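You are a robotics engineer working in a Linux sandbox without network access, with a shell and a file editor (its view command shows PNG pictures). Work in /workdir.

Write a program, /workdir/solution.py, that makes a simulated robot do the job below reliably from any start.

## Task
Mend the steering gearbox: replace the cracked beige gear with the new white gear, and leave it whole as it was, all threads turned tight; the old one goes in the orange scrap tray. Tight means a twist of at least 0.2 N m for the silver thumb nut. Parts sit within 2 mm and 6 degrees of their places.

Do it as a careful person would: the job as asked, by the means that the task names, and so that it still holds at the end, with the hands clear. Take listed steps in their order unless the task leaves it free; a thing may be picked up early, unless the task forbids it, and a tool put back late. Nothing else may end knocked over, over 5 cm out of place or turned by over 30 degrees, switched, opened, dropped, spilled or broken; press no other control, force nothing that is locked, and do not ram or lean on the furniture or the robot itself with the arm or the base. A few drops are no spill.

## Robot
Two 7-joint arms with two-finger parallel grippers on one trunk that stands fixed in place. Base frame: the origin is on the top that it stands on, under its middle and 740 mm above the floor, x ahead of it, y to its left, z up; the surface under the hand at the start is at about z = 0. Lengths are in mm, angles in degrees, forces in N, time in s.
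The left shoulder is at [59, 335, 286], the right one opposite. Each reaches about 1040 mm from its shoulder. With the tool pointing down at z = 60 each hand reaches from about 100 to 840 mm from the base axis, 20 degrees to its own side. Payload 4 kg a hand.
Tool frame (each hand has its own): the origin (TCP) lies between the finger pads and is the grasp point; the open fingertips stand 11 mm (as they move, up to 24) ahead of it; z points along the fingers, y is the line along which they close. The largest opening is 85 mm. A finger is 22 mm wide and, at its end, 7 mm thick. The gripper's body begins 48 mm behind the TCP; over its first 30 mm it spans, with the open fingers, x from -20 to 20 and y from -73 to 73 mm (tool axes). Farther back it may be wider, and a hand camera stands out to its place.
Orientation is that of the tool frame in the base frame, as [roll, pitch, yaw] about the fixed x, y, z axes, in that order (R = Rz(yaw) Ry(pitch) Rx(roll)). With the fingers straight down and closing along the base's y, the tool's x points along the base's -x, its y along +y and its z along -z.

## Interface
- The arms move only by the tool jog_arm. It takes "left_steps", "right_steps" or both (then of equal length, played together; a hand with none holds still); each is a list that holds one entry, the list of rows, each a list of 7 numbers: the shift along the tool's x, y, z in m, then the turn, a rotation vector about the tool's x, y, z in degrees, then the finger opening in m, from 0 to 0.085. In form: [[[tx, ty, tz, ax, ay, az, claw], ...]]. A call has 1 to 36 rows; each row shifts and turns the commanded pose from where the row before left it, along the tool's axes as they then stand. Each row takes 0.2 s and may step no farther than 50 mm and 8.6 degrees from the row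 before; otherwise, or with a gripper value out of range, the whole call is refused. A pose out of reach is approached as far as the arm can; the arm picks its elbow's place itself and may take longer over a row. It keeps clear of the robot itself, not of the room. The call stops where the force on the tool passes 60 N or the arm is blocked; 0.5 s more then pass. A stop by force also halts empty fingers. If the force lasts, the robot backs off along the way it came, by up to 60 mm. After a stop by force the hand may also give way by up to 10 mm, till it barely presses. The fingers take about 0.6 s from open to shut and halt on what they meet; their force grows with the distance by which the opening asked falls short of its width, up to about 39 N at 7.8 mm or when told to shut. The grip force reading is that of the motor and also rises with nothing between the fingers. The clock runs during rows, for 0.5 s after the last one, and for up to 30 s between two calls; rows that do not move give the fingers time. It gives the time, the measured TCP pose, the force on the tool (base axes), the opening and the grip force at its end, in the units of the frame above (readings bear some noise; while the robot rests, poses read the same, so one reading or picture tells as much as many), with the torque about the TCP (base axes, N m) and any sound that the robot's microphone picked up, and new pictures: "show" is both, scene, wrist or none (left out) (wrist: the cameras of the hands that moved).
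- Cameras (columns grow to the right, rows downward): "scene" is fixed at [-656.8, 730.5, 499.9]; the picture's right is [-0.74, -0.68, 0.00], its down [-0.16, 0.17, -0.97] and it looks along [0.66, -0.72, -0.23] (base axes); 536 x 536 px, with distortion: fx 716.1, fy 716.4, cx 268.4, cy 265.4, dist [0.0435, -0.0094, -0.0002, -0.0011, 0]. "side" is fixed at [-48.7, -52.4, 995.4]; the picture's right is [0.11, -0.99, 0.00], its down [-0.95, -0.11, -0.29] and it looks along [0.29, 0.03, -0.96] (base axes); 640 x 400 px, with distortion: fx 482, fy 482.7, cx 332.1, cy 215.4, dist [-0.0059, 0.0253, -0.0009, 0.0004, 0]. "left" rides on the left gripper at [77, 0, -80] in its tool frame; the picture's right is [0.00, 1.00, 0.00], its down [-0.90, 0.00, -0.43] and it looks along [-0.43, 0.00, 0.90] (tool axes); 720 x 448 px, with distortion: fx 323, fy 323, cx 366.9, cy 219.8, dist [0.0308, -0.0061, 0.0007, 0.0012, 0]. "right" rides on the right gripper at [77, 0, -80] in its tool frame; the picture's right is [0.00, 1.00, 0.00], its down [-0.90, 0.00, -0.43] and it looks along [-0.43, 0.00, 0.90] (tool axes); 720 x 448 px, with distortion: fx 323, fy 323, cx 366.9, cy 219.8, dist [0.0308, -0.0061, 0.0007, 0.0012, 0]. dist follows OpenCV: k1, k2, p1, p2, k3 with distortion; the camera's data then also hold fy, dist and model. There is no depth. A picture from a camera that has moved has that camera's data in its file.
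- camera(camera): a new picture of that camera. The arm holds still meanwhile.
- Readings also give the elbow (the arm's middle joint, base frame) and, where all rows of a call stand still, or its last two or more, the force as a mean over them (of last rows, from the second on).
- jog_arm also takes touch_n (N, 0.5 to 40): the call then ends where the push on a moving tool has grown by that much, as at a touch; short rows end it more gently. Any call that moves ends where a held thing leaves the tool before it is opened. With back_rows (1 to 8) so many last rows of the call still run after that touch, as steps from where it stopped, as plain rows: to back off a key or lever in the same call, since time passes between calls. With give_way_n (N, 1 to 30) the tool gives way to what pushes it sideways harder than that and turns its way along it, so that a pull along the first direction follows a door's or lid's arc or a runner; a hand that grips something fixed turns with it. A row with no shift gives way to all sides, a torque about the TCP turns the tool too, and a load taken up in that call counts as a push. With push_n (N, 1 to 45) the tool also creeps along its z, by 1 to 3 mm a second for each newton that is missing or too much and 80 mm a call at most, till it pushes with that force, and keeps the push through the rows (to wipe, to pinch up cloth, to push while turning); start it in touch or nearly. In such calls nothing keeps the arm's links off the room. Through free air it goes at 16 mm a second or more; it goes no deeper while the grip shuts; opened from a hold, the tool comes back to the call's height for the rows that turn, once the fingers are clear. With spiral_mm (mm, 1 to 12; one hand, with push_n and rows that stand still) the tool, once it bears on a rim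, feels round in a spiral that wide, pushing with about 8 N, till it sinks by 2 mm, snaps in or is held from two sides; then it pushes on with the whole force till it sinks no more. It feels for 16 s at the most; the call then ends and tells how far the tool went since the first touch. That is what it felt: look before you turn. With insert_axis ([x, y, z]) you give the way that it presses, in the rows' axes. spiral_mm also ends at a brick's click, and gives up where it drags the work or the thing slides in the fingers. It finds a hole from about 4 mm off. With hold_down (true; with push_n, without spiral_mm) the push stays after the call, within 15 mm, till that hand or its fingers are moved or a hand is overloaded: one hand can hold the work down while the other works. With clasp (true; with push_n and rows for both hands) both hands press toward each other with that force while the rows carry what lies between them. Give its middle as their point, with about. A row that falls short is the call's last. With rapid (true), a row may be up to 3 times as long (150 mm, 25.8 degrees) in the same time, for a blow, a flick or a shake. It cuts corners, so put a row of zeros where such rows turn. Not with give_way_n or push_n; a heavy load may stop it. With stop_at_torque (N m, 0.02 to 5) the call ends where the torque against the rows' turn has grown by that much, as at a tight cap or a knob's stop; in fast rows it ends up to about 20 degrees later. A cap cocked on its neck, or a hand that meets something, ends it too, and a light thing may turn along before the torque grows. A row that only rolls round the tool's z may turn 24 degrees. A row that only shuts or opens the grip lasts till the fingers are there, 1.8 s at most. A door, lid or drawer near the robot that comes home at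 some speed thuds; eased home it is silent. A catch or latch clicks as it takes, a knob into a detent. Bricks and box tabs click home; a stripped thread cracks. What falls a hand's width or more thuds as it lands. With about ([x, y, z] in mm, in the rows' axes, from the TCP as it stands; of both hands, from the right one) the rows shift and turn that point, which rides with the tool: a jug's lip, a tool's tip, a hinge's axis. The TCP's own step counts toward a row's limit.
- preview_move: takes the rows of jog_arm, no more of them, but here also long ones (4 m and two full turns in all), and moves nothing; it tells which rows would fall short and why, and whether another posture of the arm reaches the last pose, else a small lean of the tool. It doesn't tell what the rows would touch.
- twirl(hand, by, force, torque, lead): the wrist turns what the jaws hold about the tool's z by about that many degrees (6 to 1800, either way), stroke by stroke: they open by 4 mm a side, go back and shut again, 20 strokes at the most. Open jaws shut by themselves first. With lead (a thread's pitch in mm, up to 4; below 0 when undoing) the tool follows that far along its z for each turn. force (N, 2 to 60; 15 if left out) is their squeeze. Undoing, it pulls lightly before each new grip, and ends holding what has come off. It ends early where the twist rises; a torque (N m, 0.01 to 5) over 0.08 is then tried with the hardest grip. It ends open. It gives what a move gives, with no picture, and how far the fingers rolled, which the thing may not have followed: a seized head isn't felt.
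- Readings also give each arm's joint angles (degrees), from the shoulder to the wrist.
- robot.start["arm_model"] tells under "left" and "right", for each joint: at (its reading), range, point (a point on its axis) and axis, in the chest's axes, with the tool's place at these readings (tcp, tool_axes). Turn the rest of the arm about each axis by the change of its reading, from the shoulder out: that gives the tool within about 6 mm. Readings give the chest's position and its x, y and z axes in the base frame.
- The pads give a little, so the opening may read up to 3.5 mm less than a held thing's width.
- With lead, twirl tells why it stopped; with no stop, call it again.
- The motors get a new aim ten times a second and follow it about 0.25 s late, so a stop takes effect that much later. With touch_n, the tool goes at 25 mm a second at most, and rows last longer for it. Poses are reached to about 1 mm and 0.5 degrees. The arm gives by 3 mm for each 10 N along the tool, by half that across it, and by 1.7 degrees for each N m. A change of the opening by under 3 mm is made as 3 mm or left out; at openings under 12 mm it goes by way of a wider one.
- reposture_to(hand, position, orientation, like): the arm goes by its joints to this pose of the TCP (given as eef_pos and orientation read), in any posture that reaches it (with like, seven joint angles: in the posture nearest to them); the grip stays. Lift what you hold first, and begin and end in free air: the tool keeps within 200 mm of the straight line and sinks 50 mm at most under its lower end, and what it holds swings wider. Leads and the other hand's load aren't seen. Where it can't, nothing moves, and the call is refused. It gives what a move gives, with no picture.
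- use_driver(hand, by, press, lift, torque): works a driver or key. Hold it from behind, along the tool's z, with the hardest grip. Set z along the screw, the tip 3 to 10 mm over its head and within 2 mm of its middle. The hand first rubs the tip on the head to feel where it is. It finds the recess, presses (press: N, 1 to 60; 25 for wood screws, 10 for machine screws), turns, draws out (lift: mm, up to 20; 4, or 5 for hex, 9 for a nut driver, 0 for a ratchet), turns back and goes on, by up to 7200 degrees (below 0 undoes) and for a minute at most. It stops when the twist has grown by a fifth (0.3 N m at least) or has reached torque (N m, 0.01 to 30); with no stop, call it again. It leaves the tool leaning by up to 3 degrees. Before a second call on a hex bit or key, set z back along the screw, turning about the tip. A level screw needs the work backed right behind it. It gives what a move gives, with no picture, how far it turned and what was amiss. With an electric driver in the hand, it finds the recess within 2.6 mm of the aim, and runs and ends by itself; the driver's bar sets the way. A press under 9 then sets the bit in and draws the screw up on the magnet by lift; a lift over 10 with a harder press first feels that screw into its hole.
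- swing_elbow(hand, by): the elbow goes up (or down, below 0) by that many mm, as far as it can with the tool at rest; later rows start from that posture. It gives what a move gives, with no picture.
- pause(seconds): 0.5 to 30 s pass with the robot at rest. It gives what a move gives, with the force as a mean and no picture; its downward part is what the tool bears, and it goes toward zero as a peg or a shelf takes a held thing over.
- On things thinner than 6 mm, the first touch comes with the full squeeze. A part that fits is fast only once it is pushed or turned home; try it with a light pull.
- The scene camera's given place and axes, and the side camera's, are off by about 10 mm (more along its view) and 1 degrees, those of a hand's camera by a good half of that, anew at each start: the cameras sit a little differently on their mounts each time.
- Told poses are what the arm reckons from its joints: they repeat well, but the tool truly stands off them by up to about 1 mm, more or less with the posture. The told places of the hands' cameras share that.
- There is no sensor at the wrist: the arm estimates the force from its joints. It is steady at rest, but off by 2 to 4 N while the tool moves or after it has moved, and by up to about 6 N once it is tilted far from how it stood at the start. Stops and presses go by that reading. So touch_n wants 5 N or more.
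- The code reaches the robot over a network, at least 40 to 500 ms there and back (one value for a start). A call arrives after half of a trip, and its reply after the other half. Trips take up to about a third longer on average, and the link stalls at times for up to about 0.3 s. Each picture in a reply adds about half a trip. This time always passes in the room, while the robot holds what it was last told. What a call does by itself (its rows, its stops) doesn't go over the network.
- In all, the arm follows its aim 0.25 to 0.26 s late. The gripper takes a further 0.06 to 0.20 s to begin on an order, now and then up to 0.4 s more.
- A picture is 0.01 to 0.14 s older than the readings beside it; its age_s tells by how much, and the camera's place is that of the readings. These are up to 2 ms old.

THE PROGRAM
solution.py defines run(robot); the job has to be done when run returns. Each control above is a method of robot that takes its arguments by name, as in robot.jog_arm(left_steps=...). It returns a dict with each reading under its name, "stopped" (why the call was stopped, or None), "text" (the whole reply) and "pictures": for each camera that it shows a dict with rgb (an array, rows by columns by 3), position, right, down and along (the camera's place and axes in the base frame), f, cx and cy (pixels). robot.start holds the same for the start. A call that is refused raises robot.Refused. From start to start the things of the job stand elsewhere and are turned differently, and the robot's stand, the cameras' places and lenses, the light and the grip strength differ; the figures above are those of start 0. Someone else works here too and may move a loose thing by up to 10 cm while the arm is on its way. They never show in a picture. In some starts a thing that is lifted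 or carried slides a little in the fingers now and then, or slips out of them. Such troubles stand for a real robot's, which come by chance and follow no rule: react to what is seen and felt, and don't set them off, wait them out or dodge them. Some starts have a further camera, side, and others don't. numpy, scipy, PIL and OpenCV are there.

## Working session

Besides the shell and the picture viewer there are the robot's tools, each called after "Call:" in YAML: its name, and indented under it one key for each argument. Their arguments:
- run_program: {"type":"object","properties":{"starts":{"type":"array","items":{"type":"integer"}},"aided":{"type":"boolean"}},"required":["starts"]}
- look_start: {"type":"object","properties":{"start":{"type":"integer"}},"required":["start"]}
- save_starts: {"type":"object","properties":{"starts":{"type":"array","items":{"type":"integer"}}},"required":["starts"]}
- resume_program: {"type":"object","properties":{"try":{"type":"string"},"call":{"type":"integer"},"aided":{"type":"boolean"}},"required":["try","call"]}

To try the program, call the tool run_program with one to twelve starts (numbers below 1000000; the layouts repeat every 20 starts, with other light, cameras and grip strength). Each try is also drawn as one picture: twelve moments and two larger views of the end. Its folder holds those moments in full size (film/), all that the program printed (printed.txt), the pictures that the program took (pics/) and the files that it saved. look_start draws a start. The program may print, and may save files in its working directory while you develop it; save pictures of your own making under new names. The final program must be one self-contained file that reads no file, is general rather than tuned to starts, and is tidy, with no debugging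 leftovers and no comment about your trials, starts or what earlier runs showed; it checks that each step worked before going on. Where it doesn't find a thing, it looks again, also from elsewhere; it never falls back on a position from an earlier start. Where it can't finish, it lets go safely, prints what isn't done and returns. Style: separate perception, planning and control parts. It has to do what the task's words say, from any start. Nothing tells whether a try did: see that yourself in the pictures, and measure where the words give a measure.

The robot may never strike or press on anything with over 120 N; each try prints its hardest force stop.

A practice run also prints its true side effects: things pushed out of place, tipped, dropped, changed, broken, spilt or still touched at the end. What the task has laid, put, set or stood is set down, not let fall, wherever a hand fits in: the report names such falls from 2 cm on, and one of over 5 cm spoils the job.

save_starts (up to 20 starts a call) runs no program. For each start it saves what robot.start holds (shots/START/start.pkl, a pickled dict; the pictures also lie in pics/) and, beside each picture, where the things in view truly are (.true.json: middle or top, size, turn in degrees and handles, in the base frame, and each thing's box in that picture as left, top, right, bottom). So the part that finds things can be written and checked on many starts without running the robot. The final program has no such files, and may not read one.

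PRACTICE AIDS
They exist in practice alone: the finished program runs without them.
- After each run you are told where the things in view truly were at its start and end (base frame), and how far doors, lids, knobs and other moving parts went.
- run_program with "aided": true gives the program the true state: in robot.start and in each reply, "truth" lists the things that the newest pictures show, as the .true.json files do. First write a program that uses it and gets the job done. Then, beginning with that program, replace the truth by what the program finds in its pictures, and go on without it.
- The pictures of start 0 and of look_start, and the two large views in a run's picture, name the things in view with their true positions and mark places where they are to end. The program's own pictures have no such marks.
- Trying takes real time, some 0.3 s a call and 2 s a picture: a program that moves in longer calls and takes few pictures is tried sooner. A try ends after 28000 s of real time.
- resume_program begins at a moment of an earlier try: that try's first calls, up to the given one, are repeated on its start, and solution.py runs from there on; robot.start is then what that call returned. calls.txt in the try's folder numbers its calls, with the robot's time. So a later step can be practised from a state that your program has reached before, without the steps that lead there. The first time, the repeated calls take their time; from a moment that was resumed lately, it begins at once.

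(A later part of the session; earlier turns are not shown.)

```bash
cd /workdir; grep -n "twists\|torque grew\|pull " runs/008_start0/trace.txt | cut -c1-200 | sed -n 4,40p; n=$(grep -n "slide nut 3" runs/008_start0/trace.txt | cut -d: -f1); sed -n "$((n-3)),$((n+62))p" runs/008_start0/trace.txt | cut -c1-170
```

```text
476:    pull 13.2 0.0
513:#468 872 r n12 {'stop_at_torque': 0.3} p[200.4,-94.4,126.5] o[-0.1,0.0,140.8] F[2.0,-1.6,-0.5] Tz-0.15 w24.7 q[11,25,-62,131,35,42,43] stopped in row 4 (right hand): the torque grew by the amount 
528:    twists -0.21444492926723216 [-0.03 -0.01  0.07  0.05  0.08 -0.01  0.03 -0.09 -0.13 -0.18 -0.02]
529:#533 941 r n10 {'stop_at_torque': 0.3} p[200.4,-94.8,126.9] o[0.0,-0.3,145.1] F[0.6,-3.0,-0.1] Tz-0.07 w24.7 q[10,27,-64,131,36,42,46] stopped in row 2 (right hand): the torque grew by the amount 
548:    twists -0.3361033540808918 [ 0.   -0.05 -0.04  0.05  0.09  0.1   0.04  0.04  0.01 -0.03  0.08]
549:#602 1013 r n10 {'stop_at_torque': 0.3} p[200.1,-94.3,126.7] o[-0.1,-0.1,144.3] F[2.3,-1.8,-1.1] Tz-0.12 w24.7 q[10,26,-63,131,36,42,45] stopped in row 2 (right hand): the torque grew by the amoun
565:    twists -0.4577690511211807 [ 0.03  0.03  0.02 -0.    0.    0.14  0.15  0.05  0.05  0.    0.05]
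566:#668 1083 r n10 {'stop_at_torque': 0.3} p[201.2,-95.1,126.9] o[0.0,0.1,142.5] F[-0.2,-2.0,-0.9] Tz0.02 w24.7 q[10,26,-63,131,36,43,43] stopped in row 2 (right hand): the torque grew by the amount 
580:    twists -0.5647115563069626 [0.1  0.11 0.03 0.03 0.09 0.23 0.31 0.21 0.13]
605:    pull 8.1 0.0
643:#780 1261 r n12 {'stop_at_torque': 0.3} p[232.2,61.8,126.7] o[0.2,-0.3,150.6] F[1.1,-2.0,-0.5] Tz-0.11 w24.5 q[38,36,-43,104,30,52,57] stopped in row 3 (right hand): the torque grew by the amount 
658:    twists -0.20860092997728716 [0.02 0.09 0.12 0.17 0.16 0.05 0.11 0.16 0.2  0.16 0.13]
659:#845 1331 r n10 {'stop_at_torque': 0.3} p[231.3,60.2,127.0] o[0.0,0.5,71.5] F[1.8,-2.3,-2.0] Tz-0.07 w24.5 q[71,29,7,105,-4,47,10] stopped in row 5 (right hand): the torque grew by the amount aske
677:    twists -0.5533226673176493 [-0.04  0.05  0.   -0.01 -0.   -0.03  0.06  0.04 -0.03  0.1  -0.09]
678:#913 1404 r n10 {'stop_at_torque': 0.3} p[232.3,61.7,126.4] o[-0.1,-0.4,144.8] F[0.3,-3.0,-0.9] Tz-0.08 w24.5 q[31,42,-56,104,40,56,42] stopped in row 2 (right hand): the torque grew by the amount
693:    twists -0.6952700206308883 [-0.03 -0.07 -0.01 -0.   -0.04 -0.06 -0.11  0.1   0.02  0.    0.01]
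694:#978 1473 r n10 {'stop_at_torque': 0.3} p[230.8,62.8,125.2] o[0.0,0.4,137.9] F[1.2,-2.4,-0.2] Tz-0.02 w24.7 q[26,52,-72,104,54,68,22] stopped in row 2 (right hand): the torque grew by the amount a
710:    twists -0.856099475417361 [-0.04 -0.06  0.02 -0.01  0.   -0.   -0.13 -0.15 -0.11  0.08 -0.08]
711:#1044 1542 r n10 {'stop_at_torque': 0.3} p[231.5,62.2,126.8] o[-0.2,0.2,152.0] F[0.6,-2.2,-1.5] Tz-0.21 w24.7 q[24,58,-80,104,60,74,32] stopped in row 2 (right hand): the torque grew by the amount
726:    twists -0.9733129709165284 [0.04 0.14 0.16 0.2  0.16 0.18 0.12 0.25 0.34 0.28 0.29]
756:    pull 6.1 0.0
798:#1174 1734 r n12 {'stop_at_torque': 0.3} p[168.6,61.6,126.9] o[0.1,0.1,154.5] F[2.1,-1.7,-2.7] Tz-0.12 w24.5 q[43,35,-47,108,33,51,49] stopped in row 4 (right hand): the torque grew by the amount 
814:    twists -0.21667587812833008 [ 0.22  0.2   0.21  0.14  0.12  0.04 -0.02  0.05  0.1   0.01  0.09]
815:#1240 1803 r n10 {'stop_at_torque': 0.3} p[167.8,61.7,127.1] o[-0.3,0.0,156.4] F[1.8,-1.8,-1.4] Tz0.21 w24.5 q[32,48,-70,108,51,63,33] stopped in row 2 (right hand): the torque grew by the amount 
830:    twists -0.3475033936044499 [ 0.06  0.03  0.12  0.17  0.12  0.06  0.16 -0.01  0.05  0.01  0.12]
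839:#1313 1887 r n12 {'stop_at_torque': 0.3} p[166.9,61.3,125.7] o[0.0,0.0,-153.8] F[0.0,-1.4,-0.9] Tz-0.17 w24.7 q[30,54,-78,108,58,70,77] stopped in row 2 (right hand): the torque grew by the amount
856:    twists -1.0850053328453908 [0.06 0.12 0.12 0.19 0.24 0.15 0.07 0.16 0.15 0.21 0.04]
857:#1380 1957 r n10 {'stop_at_torque': 0.3} p[167.5,62.1,126.4] o[0.0,0.1,148.8] F[2.5,-1.4,-0.7] Tz0.03 w24.5 q[36,42,-60,108,43,57,33] stopped in row 2 (right hand): the torque grew by the amount a
872:    twists -1.2380526465021569 [0.03 0.02 0.01 0.18 0.13 0.19 0.12 0.02 0.06 0.2  0.23]
873:#1445 2027 r n10 {'stop_at_torque': 0.3} p[168.2,61.5,125.4] o[-0.3,0.3,144.1] F[1.3,-1.5,-1.5] Tz0.07 w24.5 q[31,52,-76,108,56,68,16] stopped in row 2 (right hand): the torque grew by the amount 
889:    twists -1.4044420202359873 [-0.02 -0.06  0.01 -0.02  0.02  0.   -0.08  0.01 -0.06 -0.09 -0.11]
890:#1511 2098 r n10 {'stop_at_torque': 0.3} p[167.9,61.4,125.4] o[-0.2,0.1,94.8] F[0.6,-1.7,-0.9] Tz0.03 w24.7 q[45,34,-43,108,30,50,-9] stopped in row 4 (right hand): the torque grew by the amount a
902:    twists -1.6783280002354057 [ 0.04  0.09  0.05 -0.07  0.12  0.26  0.17  0.05]
#427 774 r n1  p[200.1,-94.4,144.4] o[0.1,0.2,-166.8] F[0.2,-1.5,-1.4] Tz0.04 w24.7 q[46,11,-15,130,5,39,128]  
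#428 775 r n1  p[199.9,-94.6,144.5] o[0.4,-0.2,-166.8] F[-0.9,-0.7,-1.5] Tz0.03 w24.7 q[46,12,-15,130,5,39,129]  
#429 776 r n4 {'touch_n': 7.0} p[200.4,-94.1,133.4] o[0.0,-0.2,-166.4] F[0.3,-0.1,0.2] Tz0.13 w24.5 q[49,13,-12,131,4,36,130] stopped in row 4 (right hand): the force on 
    slide nut 3 0 -0.3
#430 784 r n12 {'push_n': 5} p[199.6,-93.8,132.8] o[0.0,0.3,-74.7] F[1.0,0.7,6.6] Tz0.04 w24.5 q[91,14,38,133,-14,37,-117]  
#431 785 r n3  p[199.6,-93.8,132.8] o[-0.1,0.4,-74.8] F[2.9,3.8,-6.6] Tz0.0 w24.5 q[91,14,38,133,-14,37,-117]  
    pull 13.2 0.0
#432 790 r n13  p[199.7,-95.0,134.7] o[-0.4,-0.3,-166.6] F[0.3,-1.6,-0.9] Tz0.17 w35.3 q[2,47,-90,130,54,63,70]  
#433 790 r n1  p[199.7,-94.6,132.6] o[0.1,0.0,-166.8] F[0.2,-1.7,-0.2] Tz0.2 w35.3 q[3,46,-89,130,54,63,69]  
#434 792 r n1  p[199.4,-94.2,132.6] o[0.0,0.0,-166.7] F[0.5,-0.4,-0.5] Tz0.23 w24.5 q[3,46,-89,130,54,63,69]  
#435 796 r n12 {'stop_at_torque': 0.3} p[199.7,-94.5,132.0] o[0.1,-0.1,-74.7] F[1.3,-3.1,-0.4] Tz0.17 w24.5 q[120,34,87,134,-44,53,-79]  
#436 800 r n13  p[200.0,-94.2,131.6] o[0.1,-0.1,-166.7] F[0.4,-0.8,-1.4] Tz-0.02 w35.3 q[3,40,-83,130,50,56,76]  
#437 801 r n1  p[199.9,-94.3,131.7] o[0.1,-0.1,-166.8] F[0.3,-0.7,-1.4] Tz-0.03 w35.3 q[3,40,-83,130,50,56,76]  
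#438 802 r n1  p[199.9,-94.0,131.9] o[0.1,-0.1,-166.9] F[0.4,0.9,-1.4] Tz-0.02 w24.5 q[3,40,-83,130,50,56,76]  
#439 807 r n12 {'stop_at_torque': 0.3} p[199.7,-94.0,130.8] o[0.2,-0.1,-74.5] F[0.5,-2.2,-0.9] Tz0.1 w24.5 q[119,30,82,134,-40,50,-83]  
#440 812 r n13  p[200.2,-94.2,130.7] o[-0.2,0.0,-166.7] F[1.0,-1.5,-0.8] Tz0.2 w35.3 q[3,44,-87,130,54,60,71]  
#441 812 r n1  p[199.7,-95.0,130.8] o[0.1,0.2,-166.6] F[1.4,-1.1,-0.6] Tz0.19 w35.3 q[3,44,-87,130,53,60,71]  
#442 813 r n1  p[199.7,-94.7,131.7] o[0.1,0.2,-166.7] F[1.0,-1.3,-1.5] Tz0.18 w35.3 q[3,44,-87,130,53,60,71]  
#443 814 r n1  p[199.9,-94.0,132.0] o[0.3,-0.2,-166.7] F[1.1,0.8,-1.4] Tz0.22 w24.7 q[3,44,-87,130,53,61,72]  
#444 818 r n12 {'stop_at_torque': 0.3} p[199.8,-94.3,130.9] o[0.1,-0.1,-74.8] F[0.3,-1.1,-0.2] Tz0.19 w24.7 q[115,24,73,134,-34,44,-93]  
#445 822 r n13  p[199.5,-94.6,130.6] o[-0.1,-0.1,-166.7] F[0.7,-2.4,-1.2] Tz0.03 w35.3 q[3,40,-83,130,50,56,75]  
#446 823 r n1  p[199.4,-94.6,130.6] o[0.0,-0.1,-166.7] F[1.5,-1.4,-1.6] Tz0.05 w35.3 q[3,40,-83,130,50,56,75]  
#447 824 r n1  p[199.2,-94.3,130.5] o[0.0,-0.1,-166.5] F[0.2,-0.3,-1.2] Tz0.03 w24.7 q[3,40,-83,130,50,56,76]  
#448 828 r n12 {'stop_at_torque': 0.3} p[199.9,-95.0,129.6] o[0.1,-0.1,-75.4] F[3.0,-3.6,-0.7] Tz0.01 w24.7 q[120,33,86,134,-44,52,-80]  
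#449 833 r n13  p[200.1,-94.5,129.2] o[0.0,-0.1,-165.8] F[0.9,-2.5,-1.9] Tz0.03 w35.3 q[3,47,-89,130,56,63,69]  
#450 834 r n1  p[199.8,-94.1,130.0] o[0.1,0.0,-166.7] F[0.5,-1.6,-1.7] Tz-0.03 w35.3 q[3,47,-89,130,55,63,69]  
#451 835 r n1  p[199.7,-94.1,129.5] o[0.1,0.0,-166.8] F[-0.7,0.0,-1.5] Tz-0.01 w24.7 q[3,47,-89,130,55,63,68]  
#452 840 r n12 {'stop_at_torque': 0.3} p[199.8,-94.5,128.8] o[0.1,0.2,-74.6] F[1.0,-2.2,0.8] Tz0.0 w24.7 q[118,31,82,134,-42,50,-82]  
#453 845 r n13  p[199.6,-94.5,128.5] o[-0.1,0.0,-166.6] F[0.5,-1.1,-0.4] Tz0.03 w35.3 q[3,46,-88,131,55,62,70]  
#454 846 r n1  p[199.6,-94.8,128.6] o[-0.1,0.0,-166.7] F[1.0,-1.0,-1.0] Tz0.01 w35.3 q[3,46,-88,131,55,62,69]  
#455 847 r n1  p[199.5,-94.4,128.7] o[-0.1,0.0,-166.7] F[-0.2,-0.7,-0.6] Tz0.02 w24.7 q[3,46,-88,131,55,62,69]  
#456 852 r n12 {'stop_at_torque': 0.3} p[199.7,-94.7,127.4] o[0.1,-0.1,-74.7] F[0.1,-1.7,-1.3] Tz0.15 w24.7 q[119,35,87,134,-45,54,-77]  
#457 856 r n13  p[199.7,-93.9,127.4] o[-0.1,-0.2,-166.7] F[1.0,-2.3,-1.0] Tz0.19 w35.3 q[4,44,-85,131,53,59,72]  
#458 856 r n1  p[200.0,-95.1,128.2] o[0.1,-0.1,-167.0] F[1.0,-1.7,-1.2] Tz0.18 w35.3 q[3,44,-85,130,53,59,72]  
#459 857 r n1  p[199.2,-94.2,128.1] o[0.1,-0.2,-166.5] F[0.3,-1.6,-0.7] Tz0.16 w35.3 q[4,44,-85,130,53,59,72]  
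#460 858 r n1  p[199.3,-94.3,128.1] o[0.1,-0.2,-166.5] F[0.4,-1.8,-0.8] Tz0.16 w35.3 q[4,44,-85,130,53,59,72]  
#461 859 r n1  p[200.0,-95.2,127.9] o[-0.1,0.3,-167.0] F[1.4,-2.4,0.2] Tz0.15 w35.3 q[3,43,-85,131,54,59,71]  
#462 860 r n1  p[200.8,-94.2,129.1] o[-0.2,0.3,-167.0] F[0.0,-1.2,0.0] Tz0.12 w35.3 q[3,43,-86,131,53,59,72]  
#463 861 r n1  p[200.1,-94.0,129.1] o[-0.1,0.3,-166.5] F[-1.5,-1.2,1.0] Tz0.16 w24.7 q[3,43,-86,131,53,59,72]  
#464 864 r n12 {'stop_at_torque': 0.3} p[199.8,-93.9,127.8] o[0.2,0.0,-74.9] F[1.3,-3.1,-0.6] Tz0.07 w24.7 q[118,29,79,134,-40,48,-85]  
#465 869 r n13  p[200.1,-93.8,127.7] o[0.1,0.2,-166.4] F[0.4,-0.4,-1.3] Tz0.13 w35.3 q[4,46,-88,131,55,62,69]  
#466 870 r n1  p[200.0,-94.1,127.5] o[0.3,0.3,-166.6] F[1.0,-1.3,-0.5] Tz0.16 w35.3 q[4,46,-88,131,55,62,69]  
#467 871 r n1  p[200.2,-94.1,127.6] o[-0.1,0.0,-166.6] F[1.2,-1.2,-0.2] Tz0.12 w24.7 q[3,47,-88,131,55,62,69]  
#468 872 r n12 {'stop_at_torque': 0.3} p[200.4,-94.4,126.5] o[-0.1,0.0,140.8] F[2.0,-1.6,-0.5] Tz-0.15 w24.7 q[11,25,-62,131,35,42,43] stopped in row 4 (right hand): the 
#469 874 r n4  p[200.0,-94.4,126.6] o[0.0,0.1,-165.5] F[1.0,-0.6,-1.1] Tz0.17 w35.3 q[5,36,-78,131,48,52,80]  
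#470 875 r n1  p[199.5,-94.4,127.7] o[0.0,0.1,-166.7] F[0.3,-1.7,-2.1] Tz0.17 w35.3 q[5,36,-78,131,47,51,80]  
#471 876 r n1  p[199.2,-94.2,127.9] o[0.0,0.1,-166.7] F[-0.3,-1.4,-0.8] Tz0.17 w24.7 q[5,36,-78,131,47,51,80]  
#478 883 r n2  p[199.2,-94.1,127.4] o[0.0,0.0,-170.2] F[1.6,-2.1,-1.2] Tz0.32 w24.7 q[5,35,-76,131,47,51,77]  
#483 888 r n2  p[198.8,-94.4,126.9] o[0.0,-0.1,-174.3] F[0.9,-0.2,-2.8] Tz0.28 w24.7 q[5,35,-76,131,46,50,74]  
#488 894 r n2  p[198.7,-94.4,127.0] o[0.0,-0.1,-178.1] F[-0.9,0.2,-0.5] Tz0.37 w24.5 q[6,34,-74,131,45,49,71]  
#493 899 r n2  p[199.1,-94.2,127.1] o[0.1,-0.2,177.8] F[-0.4,-3.2,0.6] Tz0.44 w24.5 q[6,33,-73,131,44,48,69]  
#498 905 r n2  p[198.9,-94.2,127.0] o[0.1,-0.3,173.8] F[0.7,-2.0,-0.6] Tz0.28 w24.7 q[6,32,-72,131,43,48,66]  
#503 910 r n2  p[199.1,-94.2,127.1] o[0.1,0.0,169.9] F[0.6,-1.0,-1.4] Tz0.43 w24.7 q[7,31,-71,131,42,47,63]  
#508 915 r n2  p[198.9,-94.1,127.0] o[0.2,-0.1,165.9] F[-0.1,-1.4,-1.0] Tz0.42 w24.7 q[7,31,-70,131,41,46,60]  
#513 920 r n2  p[199.7,-94.1,127.0] o[0.1,-0.2,161.8] F[0.1,-2.1,-0.8] Tz0.3 w24.7 q[8,30,-69,131,40,46,57]  
#518 925 r n2  p[198.9,-93.9,127.1] o[0.0,-0.3,157.8] F[-0.2,-0.4,-0.8] Tz0.28 w24.7 q[8,29,-68,131,39,45,54]  
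#523 931 r n2  p[199.6,-94.2,127.0] o[0.1,-0.2,153.7] F[-0.1,-0.2,-1.4] Tz0.23 w24.5 q[9,28,-67,131,38,44,51]  
#528 936 r n2  p[199.1,-93.9,127.1] o[0.1,-0.2,150.0] F[-0.1,-0.9,0.8] Tz0.19 w24.5 q[9,28,-66,131,38,44,49]  
    twists -0.21444492926723216 [-0.03 -0.01  0.07  0.05  0.08 -0.01  0.03 -0.09 -0.13 -0.18 -0.02]
#533 941 r n10 {'stop_at_torque': 0.3} p[200.4,-94.8,126.9] o[0.0,-0.3,145.1] F[0.6,-3.0,-0.1] Tz-0.07 w24.7 q[10,27,-64,131,36,42,46] stopped in row 2 (right hand): the 
#534 943 r n4  p[200.1,-94.2,125.9] o[-0.3,-0.4,-166.6] F[1.8,-1.6,-2.0] Tz0.1 w35.3 q[4,36,-77,131,47,51,81]  
#535 944 r n1  p[199.6,-93.3,127.5] o[-0.1,0.3,-166.5] F[0.2,-0.7,-2.5] Tz0.07 w35.3 q[5,36,-77,131,47,51,80]  
#536 945 r n1  p[199.4,-94.8,127.3] o[0.1,-0.2,-166.6] F[0.8,-1.0,-1.8] Tz0.07 w35.3 q[5,36,-77,131,47,51,80]  
#537 945 r n1  p[200.0,-93.9,127.2] o[0.1,-0.2,-166.5] F[1.2,-2.4,-0.5] Tz0.11 w35.3 q[5,36,-77,130,47,51,80]  
#538 946 r n1  p[199.4,-94.8,127.2] o[-0.1,0.3,-166.5] F[0.5,-0.5,-0.5] Tz0.11 w35.3 q[5,36,-77,131,47,51,80]  
#539 947 r n1  p[199.3,-94.7,127.1] o[0.2,-0.2,-167.1] F[2.0,-0.7,-0.4] Tz0.12 w35.3 q[5,36,-77,131,47,51,80]  
```

```bash
cd /workdir && ls && wc -l src/*.py && cat build.sh && cat src/p0_model.py
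```

```text
build.sh
c0.npy
core.py
devlib.py
e1.py
e2.py
e3.py
e4.py
e5.py
fake.py
fk.py
g1.py
g2.py
g3.py
g4.py
mk.sh
mont.py
pics
rec.py
runs
shots
solution.py
src
start0
summ.py
v
vis0.py
   45 src/dev_collect.py
   33 src/dev_rec.py
  160 src/p0_model.py
  332 src/p1_perception.py
  427 src/p2_planning.py
  155 src/p3_control.py
  540 src/p4_job.py
 1692 total
#!/bin/sh
cd /workdir
for f in src/p0_model.py src/p1_perception.py src/p2_planning.py src/p3_control.py src/p4_job.py; do python3 -c "import sys;print(open('$f').read().strip()+'\n\n')"; done > core.py
cat core.py src/dev_rec.py > solution.py
python3 -c "import core"
"""Mend the steering gearbox.

The thumb nuts, the bridge plate and the red and blue gears come off and are laid on the
mat, the cracked gear goes in the scrap tray, and the gearbox is built up again round the
new gear.

Lengths are in mm and angles in degrees, in the base frame. A hand's pose is the vector
[x, y, z, heading, lean]: heading is the bearing of the tool's x (the camera's side), and
lean tilts the fingers from straight down toward that side, about their closing line.
"""
from dataclasses import dataclass

import cv2
import numpy as np
from scipy import ndimage, optimize
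from scipy.spatial.transform import Rotation


# ======================================================================================
# The robot and the parts
# ======================================================================================

HANDS = ("left", "right")
SIDE = {"left": 1, "right": -1}
SHOULDER = {hand: np.array([60.0, 330.0 * SIDE[hand], 286.0]) for hand in HANDS}
UPPER_ARM, FOREARM, WRIST_TO_TCP = 421.0, 314.0, 310.0
CAMERA_IN_TOOL = np.array([77.0, 0.0, -80.0])
WIDE_OPEN = 85.0

# Along (u) and across (v) the gearbox, from the middle of the bridge; +u is its T end.
STUDS = ((77.0, 32.0), (77.0, -32.0), (-79.0, 0.0))
INPUT_SHAFT, MIDDLE_SHAFT, OUTPUT_SHAFT = (35.65, 0.0), (-1.7, 0.0), (-39.0, 0.0)
STUD_TOP, SHAFT_TOP = 112.0, 97.0
WHEEL_TEETH, PINION_TEETH = 26, 11
THREAD_PITCH, THREAD_TURNS = 1.0, 6.0
TRAY_SIZE, TRAY_FLOOR = (140.0, 110.0), 4.0


@dataclass(frozen=True)
class Kind:
    """The shape of a part, what marks it in a picture, and how it is gripped."""
    colour: str
    height: float
    outline: tuple          # strokes (from, to, radius) that cover it, seen from above
    outline_height: float
    marks: tuple = ()       # circles (place, radii) on its top face
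    width: float = 0.0      # between the fingers
    opening: float = 0.0    # of the fingers on their way to it
    grip_height: float = 0.0  # of the TCP over its foot
    grip_at: float = 0.0    # of the TCP along its u
    grip_turns: tuple = ()  # headings, from its yaw, with a firm grip; any, if empty
    teeth: tuple = ()       # rings (number, radius, height) of teeth

    @property
    def is_round(self):
        return len(self.outline) == 1

    @property
    def radius(self):
        return max(np.hypot(*end) + r for a, b, r in self.outline for end in (a, b))


MIDDLE = (0.0, 0.0)
WHEEL, PINION = (WHEEL_TEETH, 26.0, 8.0), (PINION_TEETH, 11.3, 20.0)


def double_gear(colour):
    """A wheel under a pinion. It is gripped with a pinion tooth square to a finger."""
    turns = tuple(90.0 + np.arange(2 * PINION_TEETH) * 180.0 / PINION_TEETH)
    return Kind(colour, 20.0, ((MIDDLE, MIDDLE, 28.0),), 8.0, ((MIDDLE, (3.3,)),),
                25.7, 38.0, 33.5, grip_turns=turns, teeth=(WHEEL, PINION))


NUT = Kind("white", 16.0, ((MIDDLE, MIDDLE, 12.5),), 12.0, ((MIDDLE, (12.2, 3.4)),),
           24.6, 35.0, 27.5)
OUTPUT_GEAR = Kind("red", 34.0, ((MIDDLE, MIDDLE, 28.0),), 8.0, ((MIDDLE, (7.5, 3.3)),),
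                   16.1, 30.0, 41.0, teeth=(WHEEL,))
BRIDGE = Kind("white", 8.0, (((-77.0, 0.0), (77.0, 0.0), 14.0), (STUDS[0], STUDS[1], 11.0)), 6.0,
              tuple((place, (3.7,)) for place in STUDS + (INPUT_SHAFT, MIDDLE_SHAFT))
              + ((OUTPUT_SHAFT, (8.7,)),),
              28.1, 44.0, 24.8, grip_at=15.0, grip_turns=(0.0, 180.0))
TRAY = Kind("orange", 30.0, tuple(((-56.0, v), (56.0, v), 14.0) for v in np.linspace(-41, 41, 6)), 22.0)


@dataclass
class Place:
    """Where a thing stands: the middle of its foot, and the bearing of its u.

    A gear's u passes through a gap of its wheel and a tooth of its pinion."""
    foot: np.ndarray
    yaw: float = 0.0

    def point(self, uv, height=0.0):
        return self.foot + np.append(turned(uv, self.yaw), height)


@dataclass(eq=False)
class Part:
    """A loose thing, and what is known of it."""
    name: str
    kind: Kind
    seat_uv: tuple = None   # its place in the gearbox
    seat_height: float = 0.0
    seated: bool = False
    seat_yaw: float = 0.0   # from the gearbox's u
    rise: float = 0.0       # of a nut, up its thread
    hand: str = None        # the one that turns a nut
    place: Place = None     # where it was last seen or put, when out of the gearbox

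    def seat(self, gearbox):
        return Place(gearbox.point(self.seat_uv, self.seat_height + self.rise),
                     gearbox.yaw + self.seat_yaw)


class Trouble(Exception):
    """A step did not work out."""


def wrap(angle, period=360.0):
    return (angle + period / 2) % period - period / 2


def bearing(vector):
    return np.degrees(np.arctan2(vector[..., 1], vector[..., 0]))


def turned(uv, angle):
    """The flat vectors uv, turned counter-clockwise by the angles."""
    uv = np.asarray(uv, float)
    c, s = np.cos(np.radians(angle)), np.sin(np.radians(angle))
    return np.stack([c * uv[..., 0] - s * uv[..., 1], s * uv[..., 0] + c * uv[..., 1]], -1)


def tool_axes(poses):
    """Rotation matrices of poses; their columns are the tool's x, y and z."""
    heading, lean = np.radians(poses[..., 3]), np.radians(poses[..., 4:5])
    c, s, zero = np.cos(heading), np.sin(heading), np.zeros_like(heading)
    out, down = np.stack([c, s, zero], -1), np.stack([zero, zero, zero - 1], -1)
    return np.stack([np.cos(lean) * out - np.sin(lean) * down, np.stack([s, -c, zero], -1),
                     np.sin(lean) * out + np.cos(lean) * down], -1)


def backed_off(poses, distance, slant=0.0):
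    """The poses, drawn back along the tool, or along a line that leans more by the slant."""
    poses = np.array(poses, float)
    poses[..., :3] -= distance * tool_axes(poses + (0, 0, 0, 0, slant))[..., 2]
    return poses


def at_height(poses, z):
    poses = np.array(poses, float)
    poses[..., 2] = z
    return poses


def grid(*axes):
    """Every combination of the values, one to a row."""
    return np.stack(np.meshgrid(*axes, indexing="ij"), -1).reshape(-1, len(axes)).astype(float)
```

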